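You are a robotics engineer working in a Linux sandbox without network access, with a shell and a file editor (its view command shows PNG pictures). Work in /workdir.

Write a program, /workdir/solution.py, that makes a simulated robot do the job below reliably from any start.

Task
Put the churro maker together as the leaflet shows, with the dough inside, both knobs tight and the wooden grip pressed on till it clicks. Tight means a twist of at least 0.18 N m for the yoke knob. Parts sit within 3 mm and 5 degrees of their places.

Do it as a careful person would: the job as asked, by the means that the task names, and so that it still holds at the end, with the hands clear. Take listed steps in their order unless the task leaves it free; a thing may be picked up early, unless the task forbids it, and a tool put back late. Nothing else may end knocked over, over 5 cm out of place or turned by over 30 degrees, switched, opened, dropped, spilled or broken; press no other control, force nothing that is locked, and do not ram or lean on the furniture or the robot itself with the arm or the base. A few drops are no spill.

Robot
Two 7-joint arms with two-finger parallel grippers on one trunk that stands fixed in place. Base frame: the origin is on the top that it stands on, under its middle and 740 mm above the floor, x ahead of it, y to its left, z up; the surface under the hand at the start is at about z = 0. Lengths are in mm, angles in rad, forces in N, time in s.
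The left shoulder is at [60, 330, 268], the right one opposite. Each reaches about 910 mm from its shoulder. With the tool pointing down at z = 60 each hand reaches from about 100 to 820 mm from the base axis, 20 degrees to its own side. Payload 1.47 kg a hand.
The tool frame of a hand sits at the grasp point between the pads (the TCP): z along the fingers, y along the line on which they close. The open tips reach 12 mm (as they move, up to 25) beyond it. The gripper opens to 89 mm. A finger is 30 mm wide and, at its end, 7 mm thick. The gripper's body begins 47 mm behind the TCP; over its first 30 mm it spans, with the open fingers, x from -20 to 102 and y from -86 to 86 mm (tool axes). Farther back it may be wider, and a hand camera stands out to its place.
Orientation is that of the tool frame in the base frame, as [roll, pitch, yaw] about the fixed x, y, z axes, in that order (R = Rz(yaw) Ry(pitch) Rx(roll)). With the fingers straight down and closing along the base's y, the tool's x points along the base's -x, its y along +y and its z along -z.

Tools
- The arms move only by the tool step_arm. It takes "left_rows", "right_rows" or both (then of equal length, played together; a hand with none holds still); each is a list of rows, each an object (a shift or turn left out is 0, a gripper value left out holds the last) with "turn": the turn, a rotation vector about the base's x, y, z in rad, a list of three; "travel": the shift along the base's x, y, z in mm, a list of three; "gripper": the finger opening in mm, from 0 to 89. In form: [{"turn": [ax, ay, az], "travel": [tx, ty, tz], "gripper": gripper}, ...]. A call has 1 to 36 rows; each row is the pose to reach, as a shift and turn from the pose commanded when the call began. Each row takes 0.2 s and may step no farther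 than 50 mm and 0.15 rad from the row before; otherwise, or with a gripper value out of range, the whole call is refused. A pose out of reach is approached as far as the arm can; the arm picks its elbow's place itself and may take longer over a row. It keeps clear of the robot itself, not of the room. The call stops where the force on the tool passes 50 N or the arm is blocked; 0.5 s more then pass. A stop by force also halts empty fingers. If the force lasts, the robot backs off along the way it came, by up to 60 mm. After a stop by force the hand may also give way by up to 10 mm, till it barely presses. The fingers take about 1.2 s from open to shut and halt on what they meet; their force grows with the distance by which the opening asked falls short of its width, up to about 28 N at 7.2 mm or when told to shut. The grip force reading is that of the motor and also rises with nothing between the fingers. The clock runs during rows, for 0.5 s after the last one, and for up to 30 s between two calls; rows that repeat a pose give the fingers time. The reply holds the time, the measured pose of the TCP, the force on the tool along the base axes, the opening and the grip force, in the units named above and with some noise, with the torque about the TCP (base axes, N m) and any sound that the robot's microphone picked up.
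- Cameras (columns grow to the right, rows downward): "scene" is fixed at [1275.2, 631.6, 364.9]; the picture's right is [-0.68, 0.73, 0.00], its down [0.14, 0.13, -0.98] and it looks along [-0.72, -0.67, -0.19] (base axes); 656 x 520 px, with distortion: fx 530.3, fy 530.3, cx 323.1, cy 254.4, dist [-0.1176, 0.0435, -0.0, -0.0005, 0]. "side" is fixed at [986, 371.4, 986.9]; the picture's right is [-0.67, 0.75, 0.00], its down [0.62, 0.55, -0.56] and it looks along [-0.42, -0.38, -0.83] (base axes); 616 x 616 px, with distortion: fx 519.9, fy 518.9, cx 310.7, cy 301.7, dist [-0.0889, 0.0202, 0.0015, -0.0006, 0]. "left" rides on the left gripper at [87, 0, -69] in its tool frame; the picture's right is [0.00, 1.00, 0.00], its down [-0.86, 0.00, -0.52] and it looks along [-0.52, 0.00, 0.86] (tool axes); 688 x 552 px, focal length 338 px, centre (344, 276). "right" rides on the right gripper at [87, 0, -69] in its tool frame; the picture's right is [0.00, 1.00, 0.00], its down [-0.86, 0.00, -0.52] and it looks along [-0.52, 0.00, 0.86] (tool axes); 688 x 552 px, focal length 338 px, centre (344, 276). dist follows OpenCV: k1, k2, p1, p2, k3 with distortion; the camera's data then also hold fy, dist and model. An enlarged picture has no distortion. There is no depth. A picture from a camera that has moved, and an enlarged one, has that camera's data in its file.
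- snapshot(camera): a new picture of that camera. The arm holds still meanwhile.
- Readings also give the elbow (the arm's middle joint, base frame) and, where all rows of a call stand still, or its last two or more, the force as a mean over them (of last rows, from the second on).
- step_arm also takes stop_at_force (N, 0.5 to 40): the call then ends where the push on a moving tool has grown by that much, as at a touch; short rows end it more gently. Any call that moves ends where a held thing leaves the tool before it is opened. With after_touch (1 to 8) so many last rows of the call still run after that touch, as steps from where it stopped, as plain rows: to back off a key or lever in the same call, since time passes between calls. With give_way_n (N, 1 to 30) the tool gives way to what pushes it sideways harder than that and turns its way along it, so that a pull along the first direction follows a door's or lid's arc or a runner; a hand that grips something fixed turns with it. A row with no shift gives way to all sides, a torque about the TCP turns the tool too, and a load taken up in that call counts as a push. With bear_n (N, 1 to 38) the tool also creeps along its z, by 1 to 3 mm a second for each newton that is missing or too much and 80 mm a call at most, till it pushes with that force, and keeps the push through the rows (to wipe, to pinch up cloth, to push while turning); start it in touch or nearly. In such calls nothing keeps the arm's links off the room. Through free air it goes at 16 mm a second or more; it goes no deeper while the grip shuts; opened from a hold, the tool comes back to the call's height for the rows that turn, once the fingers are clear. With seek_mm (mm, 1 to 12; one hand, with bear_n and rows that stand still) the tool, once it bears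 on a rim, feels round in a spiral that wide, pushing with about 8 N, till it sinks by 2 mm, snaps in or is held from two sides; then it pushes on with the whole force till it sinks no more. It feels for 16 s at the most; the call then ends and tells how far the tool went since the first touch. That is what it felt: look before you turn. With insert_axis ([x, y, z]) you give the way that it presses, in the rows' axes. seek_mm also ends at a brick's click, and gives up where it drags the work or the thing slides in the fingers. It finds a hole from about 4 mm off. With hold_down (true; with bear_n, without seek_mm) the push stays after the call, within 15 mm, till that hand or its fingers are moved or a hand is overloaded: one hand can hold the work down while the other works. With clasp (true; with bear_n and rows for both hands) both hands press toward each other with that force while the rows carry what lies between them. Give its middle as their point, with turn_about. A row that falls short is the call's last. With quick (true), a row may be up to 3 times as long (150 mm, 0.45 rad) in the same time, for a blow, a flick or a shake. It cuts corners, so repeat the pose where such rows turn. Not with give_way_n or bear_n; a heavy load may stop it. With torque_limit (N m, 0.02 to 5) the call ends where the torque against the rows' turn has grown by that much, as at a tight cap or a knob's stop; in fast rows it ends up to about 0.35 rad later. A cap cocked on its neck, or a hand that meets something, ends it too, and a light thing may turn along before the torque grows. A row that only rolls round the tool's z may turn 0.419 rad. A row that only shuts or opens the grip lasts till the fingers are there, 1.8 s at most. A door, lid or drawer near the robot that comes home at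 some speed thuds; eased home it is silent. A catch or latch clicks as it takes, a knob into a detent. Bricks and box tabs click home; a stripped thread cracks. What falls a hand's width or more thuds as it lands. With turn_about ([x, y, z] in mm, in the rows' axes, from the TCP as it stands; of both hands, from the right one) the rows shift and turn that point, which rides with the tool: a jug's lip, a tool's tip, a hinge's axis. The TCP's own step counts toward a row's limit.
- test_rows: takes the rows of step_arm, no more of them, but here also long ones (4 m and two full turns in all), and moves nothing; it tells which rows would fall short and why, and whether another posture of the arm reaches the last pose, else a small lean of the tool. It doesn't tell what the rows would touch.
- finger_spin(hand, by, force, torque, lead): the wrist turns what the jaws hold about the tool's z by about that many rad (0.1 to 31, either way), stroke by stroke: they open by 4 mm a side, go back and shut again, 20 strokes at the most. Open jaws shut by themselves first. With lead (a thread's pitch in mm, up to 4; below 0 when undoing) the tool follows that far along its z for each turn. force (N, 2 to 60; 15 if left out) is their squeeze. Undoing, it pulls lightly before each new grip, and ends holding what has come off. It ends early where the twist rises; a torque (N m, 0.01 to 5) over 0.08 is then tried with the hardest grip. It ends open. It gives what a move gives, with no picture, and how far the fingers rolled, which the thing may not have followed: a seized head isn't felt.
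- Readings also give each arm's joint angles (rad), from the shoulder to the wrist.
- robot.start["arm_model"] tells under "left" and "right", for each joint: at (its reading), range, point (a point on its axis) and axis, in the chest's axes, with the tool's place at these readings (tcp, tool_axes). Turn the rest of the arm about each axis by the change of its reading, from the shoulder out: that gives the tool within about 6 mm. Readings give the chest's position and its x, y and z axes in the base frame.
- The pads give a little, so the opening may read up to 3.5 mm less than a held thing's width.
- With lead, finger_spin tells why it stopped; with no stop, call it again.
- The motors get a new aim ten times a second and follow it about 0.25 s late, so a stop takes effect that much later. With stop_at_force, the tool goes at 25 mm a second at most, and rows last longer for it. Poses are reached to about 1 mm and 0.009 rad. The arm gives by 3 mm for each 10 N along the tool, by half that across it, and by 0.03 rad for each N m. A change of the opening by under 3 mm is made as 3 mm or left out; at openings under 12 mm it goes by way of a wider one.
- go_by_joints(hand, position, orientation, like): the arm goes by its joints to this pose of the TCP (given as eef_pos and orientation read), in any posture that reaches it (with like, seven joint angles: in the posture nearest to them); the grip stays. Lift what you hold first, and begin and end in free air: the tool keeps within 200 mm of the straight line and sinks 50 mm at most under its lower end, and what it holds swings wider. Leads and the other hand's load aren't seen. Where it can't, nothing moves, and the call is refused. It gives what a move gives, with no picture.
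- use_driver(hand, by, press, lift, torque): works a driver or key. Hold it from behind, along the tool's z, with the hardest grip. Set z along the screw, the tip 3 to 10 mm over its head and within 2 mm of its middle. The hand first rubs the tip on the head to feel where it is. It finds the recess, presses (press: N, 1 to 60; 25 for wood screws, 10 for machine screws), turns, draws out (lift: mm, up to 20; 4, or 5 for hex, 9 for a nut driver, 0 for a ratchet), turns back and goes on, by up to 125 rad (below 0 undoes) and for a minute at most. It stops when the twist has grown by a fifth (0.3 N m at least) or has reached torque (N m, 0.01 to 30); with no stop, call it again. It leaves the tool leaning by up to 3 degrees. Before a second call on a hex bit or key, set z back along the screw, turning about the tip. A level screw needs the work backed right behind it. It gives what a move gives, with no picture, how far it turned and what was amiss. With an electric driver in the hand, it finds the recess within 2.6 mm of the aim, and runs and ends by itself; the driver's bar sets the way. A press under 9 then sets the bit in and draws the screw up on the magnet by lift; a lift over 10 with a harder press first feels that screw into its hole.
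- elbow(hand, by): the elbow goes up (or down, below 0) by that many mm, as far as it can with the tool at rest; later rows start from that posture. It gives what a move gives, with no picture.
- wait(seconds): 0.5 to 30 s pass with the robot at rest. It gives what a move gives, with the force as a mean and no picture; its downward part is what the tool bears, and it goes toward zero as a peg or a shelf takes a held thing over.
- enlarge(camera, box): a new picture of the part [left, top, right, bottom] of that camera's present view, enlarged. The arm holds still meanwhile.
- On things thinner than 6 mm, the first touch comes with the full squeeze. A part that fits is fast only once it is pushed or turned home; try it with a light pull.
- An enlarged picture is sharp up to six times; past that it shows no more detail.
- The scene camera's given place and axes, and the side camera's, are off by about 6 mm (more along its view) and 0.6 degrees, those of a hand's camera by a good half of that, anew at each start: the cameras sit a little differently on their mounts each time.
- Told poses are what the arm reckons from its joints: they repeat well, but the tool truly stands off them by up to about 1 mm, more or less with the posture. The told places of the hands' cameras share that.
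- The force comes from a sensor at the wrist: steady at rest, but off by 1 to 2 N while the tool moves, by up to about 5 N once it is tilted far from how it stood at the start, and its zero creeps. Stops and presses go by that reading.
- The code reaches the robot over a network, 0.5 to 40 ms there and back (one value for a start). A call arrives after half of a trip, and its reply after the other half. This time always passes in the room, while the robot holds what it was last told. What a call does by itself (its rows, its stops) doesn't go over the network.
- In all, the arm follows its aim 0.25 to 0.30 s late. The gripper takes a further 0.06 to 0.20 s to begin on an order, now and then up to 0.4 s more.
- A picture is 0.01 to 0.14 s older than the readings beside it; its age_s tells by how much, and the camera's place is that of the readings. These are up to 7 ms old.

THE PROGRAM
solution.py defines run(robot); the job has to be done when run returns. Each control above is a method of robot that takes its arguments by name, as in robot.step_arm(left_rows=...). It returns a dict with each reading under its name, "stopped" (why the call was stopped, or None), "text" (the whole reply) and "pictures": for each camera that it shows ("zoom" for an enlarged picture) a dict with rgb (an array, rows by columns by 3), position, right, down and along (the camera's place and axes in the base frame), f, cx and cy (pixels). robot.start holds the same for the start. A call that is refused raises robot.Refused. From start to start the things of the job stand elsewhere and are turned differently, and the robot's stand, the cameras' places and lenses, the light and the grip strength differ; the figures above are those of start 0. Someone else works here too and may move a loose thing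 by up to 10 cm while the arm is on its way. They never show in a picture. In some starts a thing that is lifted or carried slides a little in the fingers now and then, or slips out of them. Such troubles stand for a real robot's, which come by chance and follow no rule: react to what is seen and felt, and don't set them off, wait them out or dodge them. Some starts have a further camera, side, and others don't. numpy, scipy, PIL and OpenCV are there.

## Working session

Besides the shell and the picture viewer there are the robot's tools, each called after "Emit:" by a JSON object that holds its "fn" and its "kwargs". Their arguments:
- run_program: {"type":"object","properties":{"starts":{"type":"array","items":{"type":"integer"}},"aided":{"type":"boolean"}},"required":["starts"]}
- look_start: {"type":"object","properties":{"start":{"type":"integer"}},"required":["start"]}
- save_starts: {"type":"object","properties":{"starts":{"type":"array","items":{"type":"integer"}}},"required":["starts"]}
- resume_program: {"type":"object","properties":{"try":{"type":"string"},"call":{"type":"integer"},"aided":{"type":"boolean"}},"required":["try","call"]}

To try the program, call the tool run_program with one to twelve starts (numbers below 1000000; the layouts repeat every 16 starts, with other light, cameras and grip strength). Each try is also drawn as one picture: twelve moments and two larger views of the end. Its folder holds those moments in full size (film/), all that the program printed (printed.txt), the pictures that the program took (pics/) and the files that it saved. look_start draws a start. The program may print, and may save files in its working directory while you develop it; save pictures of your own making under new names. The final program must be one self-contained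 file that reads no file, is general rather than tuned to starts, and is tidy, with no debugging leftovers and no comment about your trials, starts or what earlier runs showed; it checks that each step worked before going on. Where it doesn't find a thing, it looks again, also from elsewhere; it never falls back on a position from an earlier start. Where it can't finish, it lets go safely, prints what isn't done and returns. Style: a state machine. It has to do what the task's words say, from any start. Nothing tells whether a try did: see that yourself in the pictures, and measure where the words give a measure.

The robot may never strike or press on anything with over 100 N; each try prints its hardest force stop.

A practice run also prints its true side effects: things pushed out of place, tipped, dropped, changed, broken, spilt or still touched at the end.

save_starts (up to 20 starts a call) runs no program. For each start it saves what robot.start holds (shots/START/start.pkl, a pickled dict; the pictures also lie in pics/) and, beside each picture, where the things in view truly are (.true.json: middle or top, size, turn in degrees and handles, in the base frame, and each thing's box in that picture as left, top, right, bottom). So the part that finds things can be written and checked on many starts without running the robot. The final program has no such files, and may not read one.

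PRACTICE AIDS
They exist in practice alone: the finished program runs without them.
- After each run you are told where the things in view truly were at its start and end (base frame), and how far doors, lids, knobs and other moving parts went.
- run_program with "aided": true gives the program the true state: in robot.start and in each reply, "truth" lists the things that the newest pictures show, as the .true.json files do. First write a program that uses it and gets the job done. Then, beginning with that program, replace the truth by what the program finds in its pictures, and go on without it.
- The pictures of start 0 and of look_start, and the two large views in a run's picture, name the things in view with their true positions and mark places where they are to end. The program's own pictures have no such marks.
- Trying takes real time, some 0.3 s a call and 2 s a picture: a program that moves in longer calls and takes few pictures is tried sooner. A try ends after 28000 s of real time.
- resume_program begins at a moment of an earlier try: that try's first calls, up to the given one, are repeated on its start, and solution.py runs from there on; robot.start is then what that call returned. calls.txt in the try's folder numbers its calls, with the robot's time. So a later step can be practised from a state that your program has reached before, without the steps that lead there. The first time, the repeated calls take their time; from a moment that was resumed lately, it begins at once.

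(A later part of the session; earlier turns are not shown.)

View /workdir/runs/002_start0/z0.png

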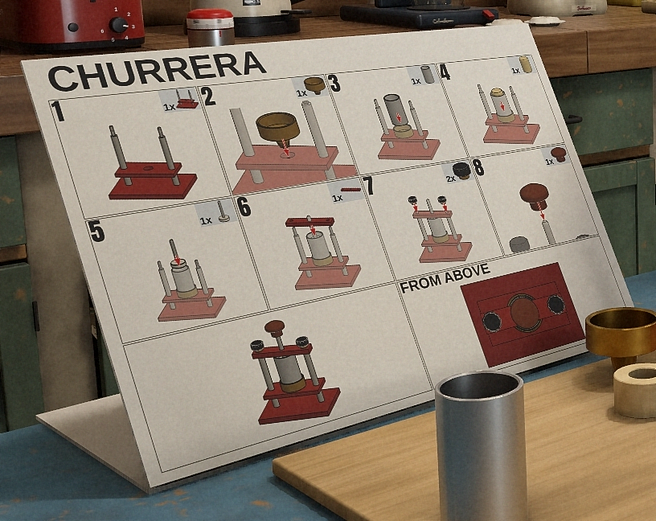

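View /workdir/runs/002_start0/z5.png

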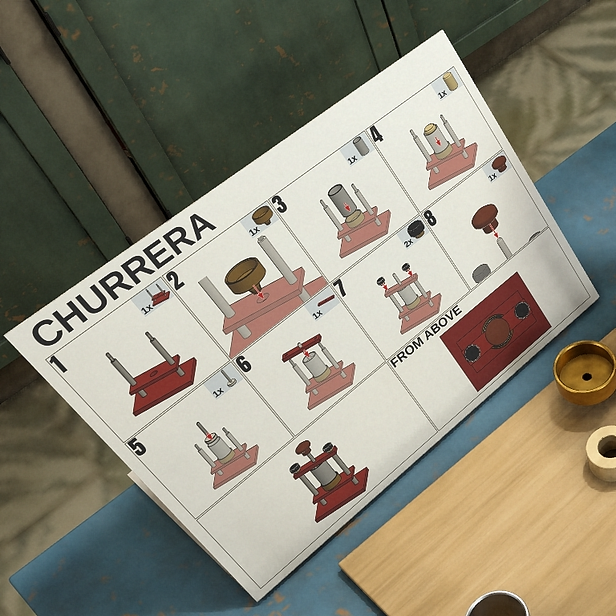

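View /workdir/runs/002_start0/z6.png

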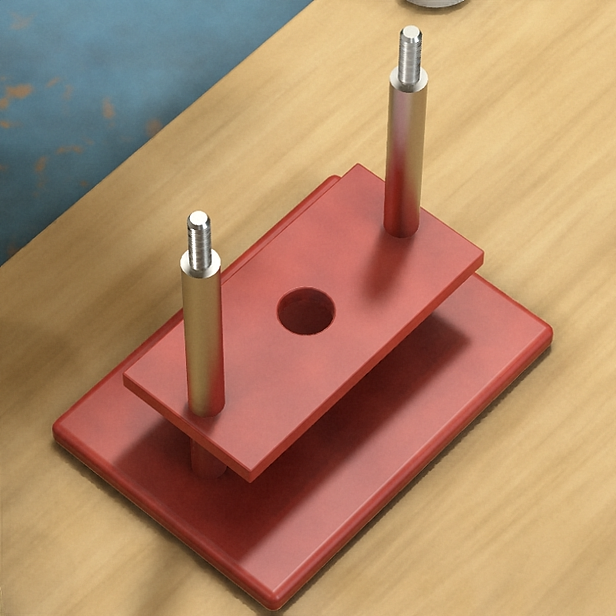

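```bash
cd /workdir; cat > ov.py <<'E'
import json,glob,pickle,numpy as np
from PIL import Image
for s in range(16):
    d={}
    st=pickle.load(open(f'shots/{s}/start.pkl','rb'))
    things=[]
    for f in glob.glob(f'shots/{s}/pics/*.true.json'):
        for t in json.load(open(f))['things']:
            k=(t['name'],tuple(t['centre']))
            if k not in d: d[k]=t
    print('start',s,list(st['pictures']),st['left_eef_pos'],st['right_eef_pos'],st['chest position'],st['chest axes'][0], st['arm_model']['left']['point'][0])
    print('   scene',st['pictures']['scene']['position'],st['pictures']['scene']['f'],st['pictures']['scene']['rgb'].shape,'hand',st['pictures']['left']['f'],st['pictures']['left']['rgb'].shape)
    for k in sorted(d):
        t=d[k]; print('    ',t['name'],t['centre'],t['size'],t['yaw'],t['foot_top_z'])
for cam in ['scene','left','right']:
    W=Image.new('RGB',(4*492,4*390))
    for s in range(16):
        st=pickle.load(open(f'shots/{s}/start.pkl','rb'))
        W.paste(Image.fromarray(st['pictures'][cam]['rgb']).resize((492,390)),((s%4)*492,(s//4)*390))
    W.save(f'ov_{cam}.png')
E
python3 ov.py
```

```text
start 0 ['scene', 'right', 'left', 'side'] [351.5, 171.7, 348.2] [416.0, -203.2, 300.3] [0.2, -0.1, 268.1] [1.0, 0.0004, 0.0] [60.0, 330.0, 0.0]
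   scene [1275.2  631.6  364.9] 530.3 (520, 656, 3) hand 337.6 (552, 688, 3)
     churro maker frame [510.0, -55.0, 98.0] [170.0, 120.0, 171.0] -180.0 [12.0, 183.0]
     churro work board [510.0, -25.0, 19.0] [800.0, 330.0, 38.0] -180.0 [0.0, 38.0]
     dough barrel [864.0, -12.0, 55.0] [50.0, 50.0, 85.0] 70.0 [12.0, 97.0]
     leaflet [771.0, -320.0, 133.0] [420.0, 193.0, 265.0] -178.0 [0.0, 265.0]
     plunger [307.0, -160.0, 57.0] [43.0, 43.0, 90.0] 77.0 [12.0, 102.0]
     plunger grip [132.0, 9.0, 29.0] [46.0, 46.0, 33.0] 175.0 [12.0, 45.0]
     roll of dough [634.0, 111.0, 41.0] [39.0, 39.0, 58.0] 166.0 [12.0, 70.0]
     star nozzle [643.0, -154.0, 34.0] [58.0, 58.0, 44.0] 99.0 [12.0, 56.0]
     yoke bar [310.0, 50.0, 30.0] [140.0, 30.0, 12.0] -180.0 [24.0, 36.0]
     yoke knob [161.0, -135.0, 23.0] [29.0, 29.0, 21.0] -35.0 [12.0, 33.0]
     yoke knob [263.0, -11.0, 23.0] [29.0, 29.0, 21.0] -102.0 [12.0, 33.0]
start 1 ['scene', 'right', 'left', 'side'] [361.1, 151.2, 352.7] [414.6, -205.5, 278.5] [0.1, -0.0, 268.2] [1.0, 0.0004, 0.0] [60.0, 330.0, 0.0]
   scene [1283.7  545.2  485.4] 498.8 (520, 656, 3) hand 337.6 (552, 688, 3)
     churro maker frame [510.0, -55.0, 98.0] [170.0, 120.0, 171.0] -180.0 [12.0, 183.0]
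     churro work board [510.0, -25.0, 19.0] [800.0, 330.0, 38.0] -180.0 [0.0, 38.0]
     dough barrel [695.0, -4.0, 55.0] [50.0, 50.0, 85.0] 70.0 [12.0, 97.0]
     plunger [323.0, -221.0, 49.0] [43.0, 43.0, 90.0] -14.0 [-2.0, 100.0]
     plunger grip [180.0, -135.0, 29.0] [46.0, 46.0, 33.0] 1.0 [12.0, 45.0]
     roll of dough [577.0, 55.0, 41.0] [39.0, 39.0, 58.0] 27.0 [12.0, 70.0]
     star nozzle [732.0, -145.0, 34.0] [58.0, 58.0, 44.0] 162.0 [12.0, 56.0]
     yoke bar [310.0, 50.0, 30.0] [140.0, 30.0, 12.0] -180.0 [24.0, 36.0]
     yoke knob [90.0, -70.0, 13.0] [29.0, 29.0, 21.0] -82.0 [-6.0, 32.0]
     yoke knob [376.0, -2.0, 23.0] [29.0, 29.0, 21.0] -137.0 [12.0, 33.0]
start 2 ['scene', 'right', 'left', 'side'] [380.7, 92.7, 312.0] [350.5, -176.3, 364.9] [-0.1, -0.0, 268.0] [1.0, 0.0, 0.0] [60.0, 330.0, 0.0]
   scene [1419.4 -290.3  545.4] 507.2 (520, 656, 3) hand 337.6 (552, 688, 3)
     churro maker frame [510.0, -55.0, 98.0] [170.0, 120.0, 171.0] -180.0 [12.0, 183.0]
     churro work board [510.0, -25.0, 19.0] [800.0, 330.0, 38.0] -180.0 [0.0, 38.0]
     dough barrel [868.0, -26.0, 55.0] [50.0, 50.0, 85.0] 34.0 [12.0, 97.0]
     plunger [325.0, -177.0, 57.0] [43.0, 43.0, 90.0] 58.0 [12.0, 102.0]
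     plunger grip [165.0, -146.0, 29.0] [46.0, 46.0, 33.0] -169.0 [12.0, 45.0]
     roll of dough [614.0, 65.0, 41.0] [39.0, 39.0, 58.0] 29.0 [12.0, 70.0]
     star nozzle [734.0, -81.0, 34.0] [58.0, 58.0, 44.0] 78.0 [12.0, 56.0]
     yoke bar [310.0, 50.0, 30.0] [140.0, 30.0, 12.0] 180.0 [24.0, 36.0]
     yoke knob [241.0, -132.0, 23.0] [29.0, 29.0, 21.0] -141.0 [12.0, 33.0]
     yoke knob [253.0, 2.0, 23.0] [29.0, 29.0, 21.0] -24.0 [12.0, 33.0]
start 3 ['scene', 'right', 'left', 'side'] [361.1, 151.6, 323.2] [406.1, -221.9, 280.6] [-0.2, -0.1, 268.0] [1.0, 0.0004, 0.0] [60.0, 330.0, 0.0]
   scene [1371.   477.6  407. ] 524.3 (520, 656, 3) hand 337.6 (552, 688, 3)
     churro maker frame [510.0, -55.0, 98.0] [170.0, 120.0, 171.0] -180.0 [12.0, 183.0]
     churro work board [510.0, -25.0, 19.0] [800.0, 330.0, 38.0] -180.0 [0.0, 38.0]
     dough barrel [812.0, -74.0, 55.0] [50.0, 50.0, 85.0] 102.0 [12.0, 97.0]
     leaflet [797.0, -321.0, 133.0] [420.0, 193.0, 265.0] -179.0 [0.0, 265.0]
     plunger [286.0, -168.0, 57.0] [43.0, 43.0, 90.0] 37.0 [12.0, 102.0]
     plunger grip [196.0, -138.0, 29.0] [46.0, 46.0, 33.0] 171.0 [12.0, 45.0]
     roll of dough [736.0, 94.0, 41.0] [39.0, 39.0, 58.0] -14.0 [12.0, 70.0]
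     star nozzle [459.0, -203.0, 22.0] [58.0, 58.0, 44.0] 29.0 [0.0, 44.0]
     yoke bar [310.0, 50.0, 30.0] [140.0, 30.0, 12.0] -180.0 [24.0, 36.0]
     yoke knob [129.0, -105.0, 23.0] [29.0, 29.0, 21.0] 149.0 [12.0, 33.0]
     yoke knob [231.0, -7.0, 23.0] [29.0, 29.0, 21.0] -43.0 [12.0, 33.0]
start 4 ['scene', 'right', 'left', 'side'] [369.0, 131.3, 336.1] [399.2, -234.3, 291.9] [-0.0, -0.2, 267.8] [1.0, 0.0004, 0.0] [60.0, 330.0, 0.0]
   scene [1399.8  427.6  342.1] 521.5 (520, 656, 3) hand 337.6 (552, 688, 3)
     churro maker frame [510.0, -55.0, 98.0] [170.0, 120.0, 171.0] -180.0 [12.0, 183.0]
     churro work board [510.0, -25.0, 19.0] [800.0, 330.0, 38.0] -180.0 [0.0, 38.0]
     dough barrel [776.0, 18.0, 55.0] [50.0, 50.0, 85.0] 165.0 [12.0, 97.0]
     plunger [550.0, -180.0, 57.0] [43.0, 43.0, 90.0] 8.0 [12.0, 102.0]
     plunger grip [256.0, -88.0, 29.0] [46.0, 46.0, 33.0] 84.0 [12.0, 45.0]
     roll of dough [537.0, 83.0, 41.0] [39.0, 39.0, 58.0] 110.0 [12.0, 70.0]
     star nozzle [456.0, -211.0, 20.0] [58.0, 58.0, 44.0] 27.0 [-25.0, 65.0]
     yoke bar [310.0, 50.0, 30.0] [140.0, 30.0, 12.0] -180.0 [24.0, 36.0]
     yoke knob [175.0, -129.0, 23.0] [29.0, 29.0, 21.0] -32.0 [12.0, 33.0]
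     yoke knob [175.0, -77.0, 23.0] [29.0, 29.0, 21.0] 3.0 [12.0, 33.0]
start 5 ['scene', 'right', 'left', 'side'] [383.7, 79.2, 330.1] [349.5, -177.6, 326.8] [-0.1, 0.1, 268.0] [1.0, 0.0, 0.0] [60.0, 330.0, 0.0]
   scene [1427.9  946.5  455.9] 631.0 (520, 656, 3) hand 337.6 (552, 688, 3)
     churro maker frame [510.0, -55.0, 98.0] [170.0, 120.0, 171.0] 180.0 [12.0, 183.0]
     churro work board [510.0, -25.0, 19.0] [800.0, 330.0, 38.0] 180.0 [0.0, 38.0]
     dough barrel [814.0, -22.0, 55.0] [50.0, 50.0, 85.0] 14.0 [12.0, 97.0]
     plunger [306.0, -148.0, 57.0] [43.0, 43.0, 90.0] 132.0 [12.0, 102.0]
     plunger grip [121.0, -72.0, 29.0] [46.0, 46.0, 33.0] 99.0 [12.0, 45.0]
     roll of dough [702.0, 63.0, 41.0] [39.0, 39.0, 58.0] -146.0 [12.0, 70.0]
     star nozzle [693.0, -148.0, 32.0] [58.0, 58.0, 44.0] 87.0 [-9.0, 73.0]
     yoke bar [310.0, 50.0, 30.0] [140.0, 30.0, 12.0] 180.0 [24.0, 36.0]
     yoke knob [180.0, -180.0, 23.0] [29.0, 29.0, 21.0] -28.0 [12.0, 33.0]
     yoke knob [235.0, -211.0, 13.0] [29.0, 29.0, 21.0] 2.0 [-6.0, 32.0]
start 6 ['scene', 'right', 'left', 'side'] [420.7, 193.1, 279.3] [430.6, -171.4, 305.5] [-0.1, 0.0, 267.9] [1.0, 0.0004, 0.0] [60.0, 330.0, 0.0]
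   scene [1212.4  635.4  474. ] 528.4 (520, 656, 3) hand 337.6 (552, 688, 3)
     churro maker frame [510.0, -55.0, 98.0] [170.0, 120.0, 171.0] -180.0 [12.0, 183.0]
     churro work board [510.0, -25.0, 19.0] [800.0, 330.0, 38.0] -180.0 [0.0, 38.0]
     dough barrel [789.0, -83.0, 55.0] [50.0, 50.0, 85.0] 87.0 [12.0, 97.0]
     leaflet [749.0, -330.0, 133.0] [420.0, 193.0, 265.0] 179.0 [0.0, 265.0]
     plunger [442.0, -162.0, 57.0] [43.0, 43.0, 90.0] -88.0 [12.0, 102.0]
     plunger grip [363.0, -43.0, 29.0] [46.0, 46.0, 33.0] -104.0 [12.0, 45.0]
     roll of dough [573.0, 91.0, 41.0] [39.0, 39.0, 58.0] 80.0 [12.0, 70.0]
     star nozzle [687.0, -148.0, 34.0] [58.0, 58.0, 44.0] 103.0 [12.0, 56.0]
     yoke bar [310.0, 50.0, 30.0] [140.0, 30.0, 12.0] -180.0 [24.0, 36.0]
     yoke knob [146.0, -45.0, 23.0] [29.0, 29.0, 21.0] -3.0 [12.0, 33.0]
     yoke knob [190.0, -183.0, 23.0] [29.0, 29.0, 21.0] 155.0 [12.0, 33.0]
start 7 ['scene', 'right', 'left', 'side'] [378.5, 99.8, 329.3] [406.4, -221.3, 311.7] [-0.1, -0.2, 267.9] [1.0, 0.0004, 0.0] [60.0, 330.0, 0.0]
   scene [1322.7  575.7  412. ] 512.4 (520, 656, 3) hand 337.6 (552, 688, 3)
     churro maker frame [510.0, -55.0, 98.0] [170.0, 120.0, 171.0] -180.0 [12.0, 183.0]
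     churro work board [510.0, -25.0, 19.0] [800.0, 330.0, 38.0] -180.0 [0.0, 38.0]
     dough barrel [805.0, -90.0, 55.0] [50.0, 50.0, 85.0] 111.0 [12.0, 97.0]
     plunger [295.0, -180.0, 57.0] [43.0, 43.0, 90.0] -54.0 [12.0, 102.0]
     plunger grip [360.0, -14.0, 29.0] [46.0, 46.0, 33.0] -139.0 [12.0, 45.0]
     roll of dough [742.0, 103.0, 41.0] [39.0, 39.0, 58.0] 68.0 [12.0, 70.0]
     star nozzle [518.0, -209.0, 22.0] [58.0, 58.0, 44.0] -118.0 [0.0, 44.0]
     yoke bar [310.0, 50.0, 30.0] [140.0, 30.0, 12.0] -180.0 [24.0, 36.0]
     yoke knob [129.0, 10.0, 23.0] [29.0, 29.0, 21.0] 163.0 [12.0, 33.0]
     yoke knob [187.0, -132.0, 23.0] [29.0, 29.0, 21.0] 106.0 [12.0, 33.0]
start 8 ['scene', 'right', 'left', 'side'] [419.9, 194.4, 292.1] [433.4, -162.6, 278.6] [-0.1, -0.1, 267.9] [1.0, 0.0004, 0.0] [60.0, 330.0, 0.0]
   scene [1238.5  467.6  587.6] 502.3 (520, 656, 3) hand 337.6 (552, 688, 3)
     churro maker frame [460.0, -55.0, 98.0] [170.0, 120.0, 171.0] -180.0 [12.0, 183.0]
     churro work board [460.0, -25.0, 19.0] [800.0, 330.0, 38.0] -180.0 [0.0, 38.0]
     dough barrel [762.0, -17.0, 55.0] [50.0, 50.0, 85.0] -44.0 [12.0, 97.0]
     leaflet [716.0, -319.0, 133.0] [420.0, 193.0, 265.0] -180.0 [0.0, 265.0]
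     plunger [447.0, -213.0, 45.0] [43.0, 43.0, 90.0] 124.0 [0.0, 90.0]
     plunger grip [102.0, -12.0, 29.0] [46.0, 46.0, 33.0] -13.0 [12.0, 45.0]
     roll of dough [293.0, 107.0, 41.0] [39.0, 39.0, 58.0] 178.0 [12.0, 70.0]
     star nozzle [685.0, -107.0, 32.0] [58.0, 58.0, 44.0] 46.0 [-9.0, 73.0]
     yoke bar [260.0, 50.0, 30.0] [140.0, 30.0, 12.0] -180.0 [24.0, 36.0]
     yoke knob [137.0, -87.0, 23.0] [29.0, 29.0, 21.0] 93.0 [12.0, 33.0]
     yoke knob [255.0, -35.0, 23.0] [29.0, 29.0, 21.0] 161.0 [12.0, 33.0]
start 9 ['scene', 'right', 'left', 'side'] [377.1, 105.6, 302.0] [395.3, -241.0, 289.2] [0.1, 0.0, 268.0] [1.0, 0.0004, 0.0] [60.0, 330.0, 0.0]
   scene [1275.4  624.7  380.3] 502.6 (520, 656, 3) hand 337.6 (552, 688, 3)
     churro maker frame [510.0, -55.0, 98.0] [170.0, 120.0, 171.0] -180.0 [12.0, 183.0]
     churro work board [510.0, -25.0, 19.0] [800.0, 330.0, 38.0] -180.0 [0.0, 38.0]
     dough barrel [845.0, -66.0, 55.0] [50.0, 50.0, 85.0] 82.0 [12.0, 97.0]
     plunger [613.0, -180.0, 57.0] [43.0, 43.0, 90.0] 93.0 [12.0, 102.0]
     plunger grip [162.0, 1.0, 29.0] [46.0, 46.0, 33.0] 4.0 [12.0, 45.0]
     roll of dough [440.0, 54.0, 41.0] [39.0, 39.0, 58.0] 17.0 [12.0, 70.0]
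     star nozzle [728.0, -112.0, 34.0] [58.0, 58.0, 44.0] -106.0 [12.0, 56.0]
     yoke bar [310.0, 50.0, 30.0] [140.0, 30.0, 12.0] -180.0 [24.0, 36.0]
     yoke knob [140.0, -135.0, 23.0] [29.0, 29.0, 21.0] 38.0 [12.0, 33.0]
     yoke knob [270.0, -100.0, 23.0] [29.0, 29.0, 21.0] -58.0 [12.0, 33.0]
start 10 ['scene', 'right', 'left', 'side'] [363.4, 145.4, 365.2] [340.9, -193.6, 375.9] [0.0, 0.2, 268.2] [1.0, 0.0004, 0.0] [60.0, 330.0, 0.0]
   scene [1228.5  615.8  491.9] 490.6 (520, 656, 3) hand 337.6 (552, 688, 3)
     churro maker frame [510.0, -55.0, 98.0] [170.0, 120.0, 171.0] -180.0 [12.0, 183.0]
     churro work board [510.0, -25.0, 19.0] [800.0, 330.0, 38.0] -180.0 [0.0, 38.0]
     dough barrel [861.0, 2.0, 55.0] [50.0, 50.0, 85.0] -175.0 [12.0, 97.0]
     plunger [381.0, -138.0, 57.0] [43.0, 43.0, 90.0] -67.0 [12.0, 102.0]
     plunger grip [181.0, -100.0, 29.0] [46.0, 46.0, 33.0] 148.0 [12.0, 45.0]
     roll of dough [428.0, 53.0, 41.0] [39.0, 39.0, 58.0] -119.0 [12.0, 70.0]
     star nozzle [643.0, -129.0, 32.0] [58.0, 58.0, 44.0] -147.0 [-9.0, 73.0]
     yoke bar [310.0, 50.0, 30.0] [140.0, 30.0, 12.0] -180.0 [24.0, 36.0]
     yoke knob [95.0, -3.0, 11.0] [29.0, 29.0, 21.0] 129.0 [0.0, 21.0]
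     yoke knob [212.0, -171.0, 23.0] [29.0, 29.0, 21.0] -47.0 [12.0, 33.0]
start 11 ['scene', 'right', 'left', 'side'] [417.1, 200.7, 311.8] [350.3, -175.2, 362.3] [0.0, -0.0, 268.1] [1.0, 0.0, 0.0] [60.0, 330.0, 0.0]
   scene [1303.9  580.8  536.4] 518.4 (520, 656, 3) hand 337.6 (552, 688, 3)
     churro maker frame [510.0, -55.0, 98.0] [170.0, 120.0, 171.0] -180.0 [12.0, 183.0]
     churro work board [510.0, -25.0, 19.0] [800.0, 330.0, 38.0] -180.0 [0.0, 38.0]
     dough barrel [698.0, 7.0, 55.0] [50.0, 50.0, 85.0] -77.0 [12.0, 97.0]
     plunger [366.0, -63.0, 57.0] [43.0, 43.0, 90.0] -39.0 [12.0, 102.0]
     plunger grip [272.0, -136.0, 29.0] [46.0, 46.0, 33.0] -160.0 [12.0, 45.0]
     roll of dough [609.0, 119.0, 41.0] [39.0, 39.0, 58.0] -124.0 [12.0, 70.0]
     star nozzle [675.0, -159.0, 34.0] [58.0, 58.0, 44.0] -24.0 [12.0, 56.0]
     yoke bar [310.0, 50.0, 30.0] [140.0, 30.0, 12.0] 180.0 [24.0, 36.0]
     yoke knob [149.0, -66.0, 23.0] [29.0, 29.0, 21.0] -32.0 [12.0, 33.0]
     yoke knob [236.0, -63.0, 23.0] [29.0, 29.0, 21.0] -71.0 [12.0, 33.0]
start 12 ['scene', 'right', 'left', 'side'] [374.6, 113.3, 330.1] [368.1, -132.5, 348.2] [0.0, 0.2, 268.0] [1.0, 0.0004, 0.0] [60.0, 330.0, 0.0]
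   scene [1275.8  375.6  526.1] 537.7 (520, 656, 3) hand 337.6 (552, 688, 3)
     churro maker frame [460.0, -55.0, 98.0] [170.0, 120.0, 171.0] -180.0 [12.0, 183.0]
     churro work board [460.0, -25.0, 19.0] [800.0, 330.0, 38.0] -180.0 [0.0, 38.0]
     dough barrel [640.0, 8.0, 55.0] [50.0, 50.0, 85.0] 110.0 [12.0, 97.0]
     leaflet [669.0, -328.0, 133.0] [420.0, 193.0, 265.0] 178.0 [0.0, 265.0]
     plunger [397.0, -188.0, 57.0] [43.0, 43.0, 90.0] -44.0 [12.0, 102.0]
     plunger grip [258.0, -42.0, 29.0] [46.0, 46.0, 33.0] 131.0 [12.0, 45.0]
     roll of dough [595.0, 99.0, 41.0] [39.0, 39.0, 58.0] 74.0 [12.0, 70.0]
     star nozzle [681.0, -134.0, 34.0] [58.0, 58.0, 44.0] -103.0 [12.0, 56.0]
     yoke bar [260.0, 50.0, 30.0] [140.0, 30.0, 12.0] -180.0 [24.0, 36.0]
     yoke knob [74.0, -97.0, 23.0] [29.0, 29.0, 21.0] -15.0 [12.0, 33.0]
     yoke knob [330.0, 4.0, 23.0] [29.0, 29.0, 21.0] 87.0 [12.0, 33.0]
start 13 ['scene', 'right', 'left', 'side'] [365.2, 142.0, 340.5] [359.5, -154.4, 378.9] [0.1, 0.1, 268.1] [1.0, 0.0, 0.0] [60.0, 330.0, 0.0]
   scene [1299.1  634.4  349.9] 504.3 (520, 656, 3) hand 337.6 (552, 688, 3)
     churro maker frame [510.0, -55.0, 98.0] [170.0, 120.0, 171.0] -180.0 [12.0, 183.0]
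     churro work board [510.0, -25.0, 19.0] [800.0, 330.0, 38.0] -180.0 [0.0, 38.0]
     dough barrel [820.0, -24.0, 55.0] [50.0, 50.0, 85.0] -83.0 [12.0, 97.0]
     plunger [322.0, -63.0, 57.0] [43.0, 43.0, 90.0] -29.0 [12.0, 102.0]
     plunger grip [194.0, -168.0, 29.0] [46.0, 46.0, 33.0] 157.0 [12.0, 45.0]
     roll of dough [502.0, 60.0, 41.0] [39.0, 39.0, 58.0] 170.0 [12.0, 70.0]
     star nozzle [649.0, -167.0, 34.0] [58.0, 58.0, 44.0] 104.0 [12.0, 56.0]
     yoke bar [310.0, 50.0, 30.0] [140.0, 30.0, 12.0] 180.0 [24.0, 36.0]
     yoke knob [113.0, -80.0, 23.0] [29.0, 29.0, 21.0] -86.0 [12.0, 33.0]
     yoke knob [208.0, -79.0, 23.0] [29.0, 29.0, 21.0] -90.0 [12.0, 33.0]
start 14 ['scene', 'right', 'left', 'side'] [362.0, 147.8, 358.2] [362.2, -148.5, 355.6] [-0.0, -0.1, 268.1] [1.0, 0.0004, 0.0] [60.0, 330.0, 0.0]
   scene [1251.6  340.1  473.8] 542.1 (520, 656, 3) hand 337.6 (552, 688, 3)
     churro maker frame [460.0, -55.0, 98.0] [170.0, 120.0, 171.0] -180.0 [12.0, 183.0]
     churro work board [460.0, -25.0, 19.0] [800.0, 330.0, 38.0] -180.0 [0.0, 38.0]
     dough barrel [764.0, -41.0, 55.0] [50.0, 50.0, 85.0] 85.0 [12.0, 97.0]
     leaflet [630.0, -333.0, 133.0] [420.0, 193.0, 265.0] 177.0 [0.0, 265.0]
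     plunger [293.0, -156.0, 57.0] [43.0, 43.0, 90.0] 15.0 [12.0, 102.0]
     plunger grip [131.0, -92.0, 29.0] [46.0, 46.0, 33.0] -80.0 [12.0, 45.0]
     roll of dough [397.0, 52.0, 41.0] [39.0, 39.0, 58.0] -94.0 [12.0, 70.0]
     star nozzle [624.0, -151.0, 34.0] [58.0, 58.0, 44.0] -161.0 [12.0, 56.0]
     yoke bar [260.0, 50.0, 30.0] [140.0, 30.0, 12.0] -180.0 [24.0, 36.0]
     yoke knob [89.0, -20.0, 23.0] [29.0, 29.0, 21.0] -125.0 [12.0, 33.0]
     yoke knob [171.0, -15.0, 23.0] [29.0, 29.0, 21.0] 161.0 [12.0, 33.0]
start 15 ['scene', 'right', 'left', 'side'] [363.3, 145.7, 357.3] [404.6, -224.4, 288.0] [-0.1, -0.1, 267.8] [1.0, 0.0004, 0.0] [60.0, 330.0, 0.0]
   scene [1333.   371.3  552.2] 540.0 (520, 656, 3) hand 337.6 (552, 688, 3)
     churro maker frame [510.0, -55.0, 98.0] [170.0, 120.0, 171.0] -180.0 [12.0, 183.0]
     churro work board [510.0, -25.0, 19.0] [800.0, 330.0, 38.0] -180.0 [0.0, 38.0]
     dough barrel [776.0, -82.0, 55.0] [50.0, 50.0, 85.0] 143.0 [12.0, 97.0]
     leaflet [777.0, -320.0, 133.0] [420.0, 193.0, 265.0] -175.0 [0.0, 265.0]
     plunger [350.0, -175.0, 57.0] [43.0, 43.0, 90.0] 88.0 [12.0, 102.0]
     plunger grip [160.0, -101.0, 29.0] [46.0, 46.0, 33.0] 119.0 [12.0, 45.0]
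     roll of dough [638.0, 77.0, 41.0] [39.0, 39.0, 58.0] -42.0 [12.0, 70.0]
     star nozzle [478.0, -181.0, 34.0] [58.0, 58.0, 44.0] -143.0 [12.0, 56.0]
     yoke bar [310.0, 50.0, 30.0] [140.0, 30.0, 12.0] -180.0 [24.0, 36.0]
     yoke knob [128.0, 15.0, 23.0] [29.0, 29.0, 21.0] -24.0 [12.0, 33.0]
     yoke knob [268.0, -134.0, 23.0] [29.0, 29.0, 21.0] 144.0 [12.0, 33.0]
```

View /workdir/ov_scene.png

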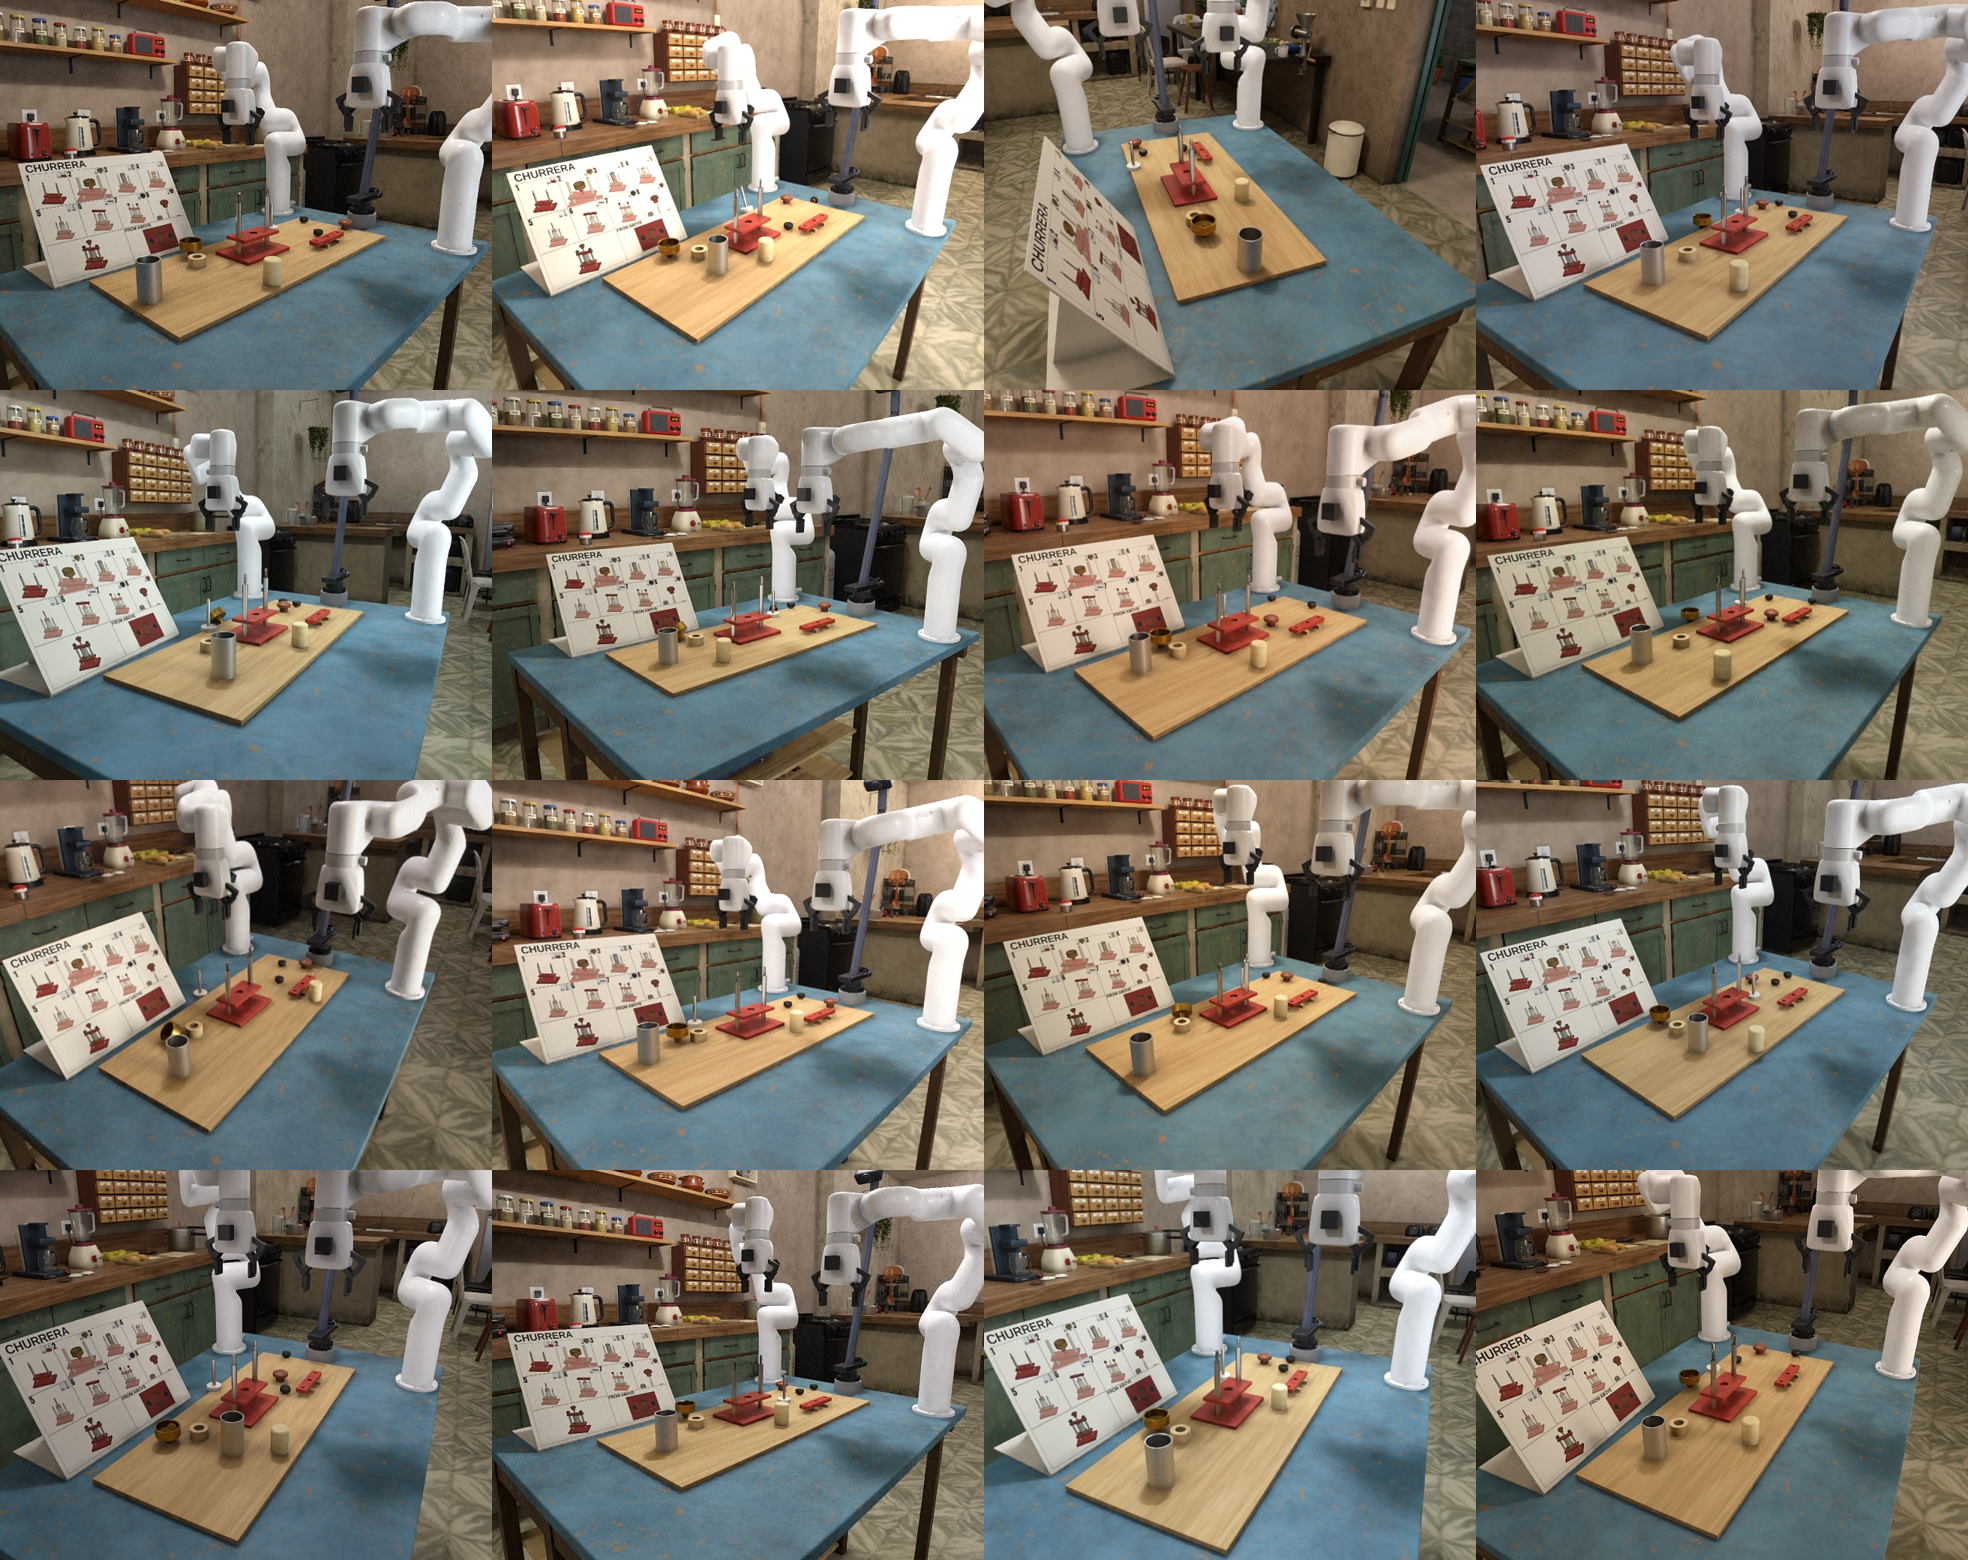

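```bash
cd /workdir; cat > ov2.py <<'E'
import json,glob,pickle,numpy as np
from PIL import Image
W=Image.new('RGB',(4*480,4*480))
for s in range(16):
    st=pickle.load(open(f'shots/{s}/start.pkl','rb'))
    p=st['pictures']['side']
    d=np.array([480,-40,20])-p['position']
    u=p['cx']+p['f']*d@p['right']/(d@p['along']);v=p['cy']+p['f']*d@p['down']/(d@p['along'])
    print(s,p['position'],p['f'],p['rgb'].shape)
    W.paste(Image.fromarray(p['rgb']).crop((u-200,v-180,u+200,v+220)).resize((480,480),Image.LANCZOS),((s%4)*480,(s//4)*480))
    for f in glob.glob(f'shots/{s}/pics/*side.true.json'):
        for t in json.load(open(f))['things']:
            if t['tilt']: print('   ',t)
W.save(f'ov_side.png')
E
python3 ov2.py
```

```text
0 [986.  371.4 986.9] 519.9 (616, 616, 3)
1 [1326.8  525.3 1118.6] 676.7 (616, 616, 3)
    {'name': 'plunger', 'centre': [323.0, -221.0, 49.0], 'size': [43.0, 43.0, 90.0], 'yaw': -14.0, 'tilt': 19, 'foot_top_z': [-2.0, 100.0], 'box': [306, 249, 325, 286]}
    {'name': 'yoke knob', 'centre': [90.0, -70.0, 13.0], 'size': [29.0, 29.0, 21.0], 'yaw': -82.0, 'tilt': 90, 'foot_top_z': [-6.0, 32.0], 'box': [408, 245, 420, 257]}
2 [1187.2  549.   765.2] 486.6 (616, 616, 3)
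3 [1264.6  453.5 1220.1] 700.4 (616, 616, 3)
4 [1283.2  578.7 1123.9] 668.3 (616, 616, 3)
    {'name': 'star nozzle', 'centre': [456.0, -211.0, 20.0], 'size': [58.0, 58.0, 44.0], 'yaw': 27.0, 'tilt': 46, 'foot_top_z': [-25.0, 65.0], 'box': [270, 284, 295, 307]}
5 [1151.   227.   895.5] 539.0 (616, 616, 3)
    {'name': 'star nozzle', 'centre': [693.0, -148.0, 32.0], 'size': [58.0, 58.0, 44.0], 'yaw': 87.0, 'tilt': 46, 'foot_top_z': [-9.0, 73.0], 'box': [209, 354, 240, 387]}
    {'name': 'yoke knob', 'centre': [235.0, -211.0, 13.0], 'size': [29.0, 29.0, 21.0], 'yaw': 2.0, 'tilt': 90, 'foot_top_z': [-6.0, 32.0], 'box': [292, 219, 304, 232]}
6 [1301.6  572.5 1101.7] 702.9 (616, 616, 3)
7 [1171.2  689.8 1169.6] 670.0 (616, 616, 3)
8 [1121.7  432.5 1268.4] 677.8 (616, 616, 3)
    {'name': 'star nozzle', 'centre': [685.0, -107.0, 32.0], 'size': [58.0, 58.0, 44.0], 'yaw': 46.0, 'tilt': 46, 'foot_top_z': [-9.0, 73.0], 'box': [193, 363, 221, 392]}
9 [1331.8  145.7  737.7] 575.3 (616, 616, 3)
10 [1168.1  542.4 1226.9] 635.2 (616, 616, 3)
    {'name': 'star nozzle', 'centre': [643.0, -129.0, 32.0], 'size': [58.0, 58.0, 44.0], 'yaw': -147.0, 'tilt': 46, 'foot_top_z': [-9.0, 73.0], 'box': [227, 336, 254, 358]}
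11 [1325.1  574.3 1147.8] 686.7 (616, 616, 3)
12 [1231.1  534.5 1121.3] 720.6 (616, 616, 3)
13 [-522.8  466.6  893.5] 754.9 (616, 616, 3)
14 [-524.9  510.5  888.5] 754.9 (616, 616, 3)
15 [1069.1  699.9 1179.9] 683.5 (616, 616, 3)
```

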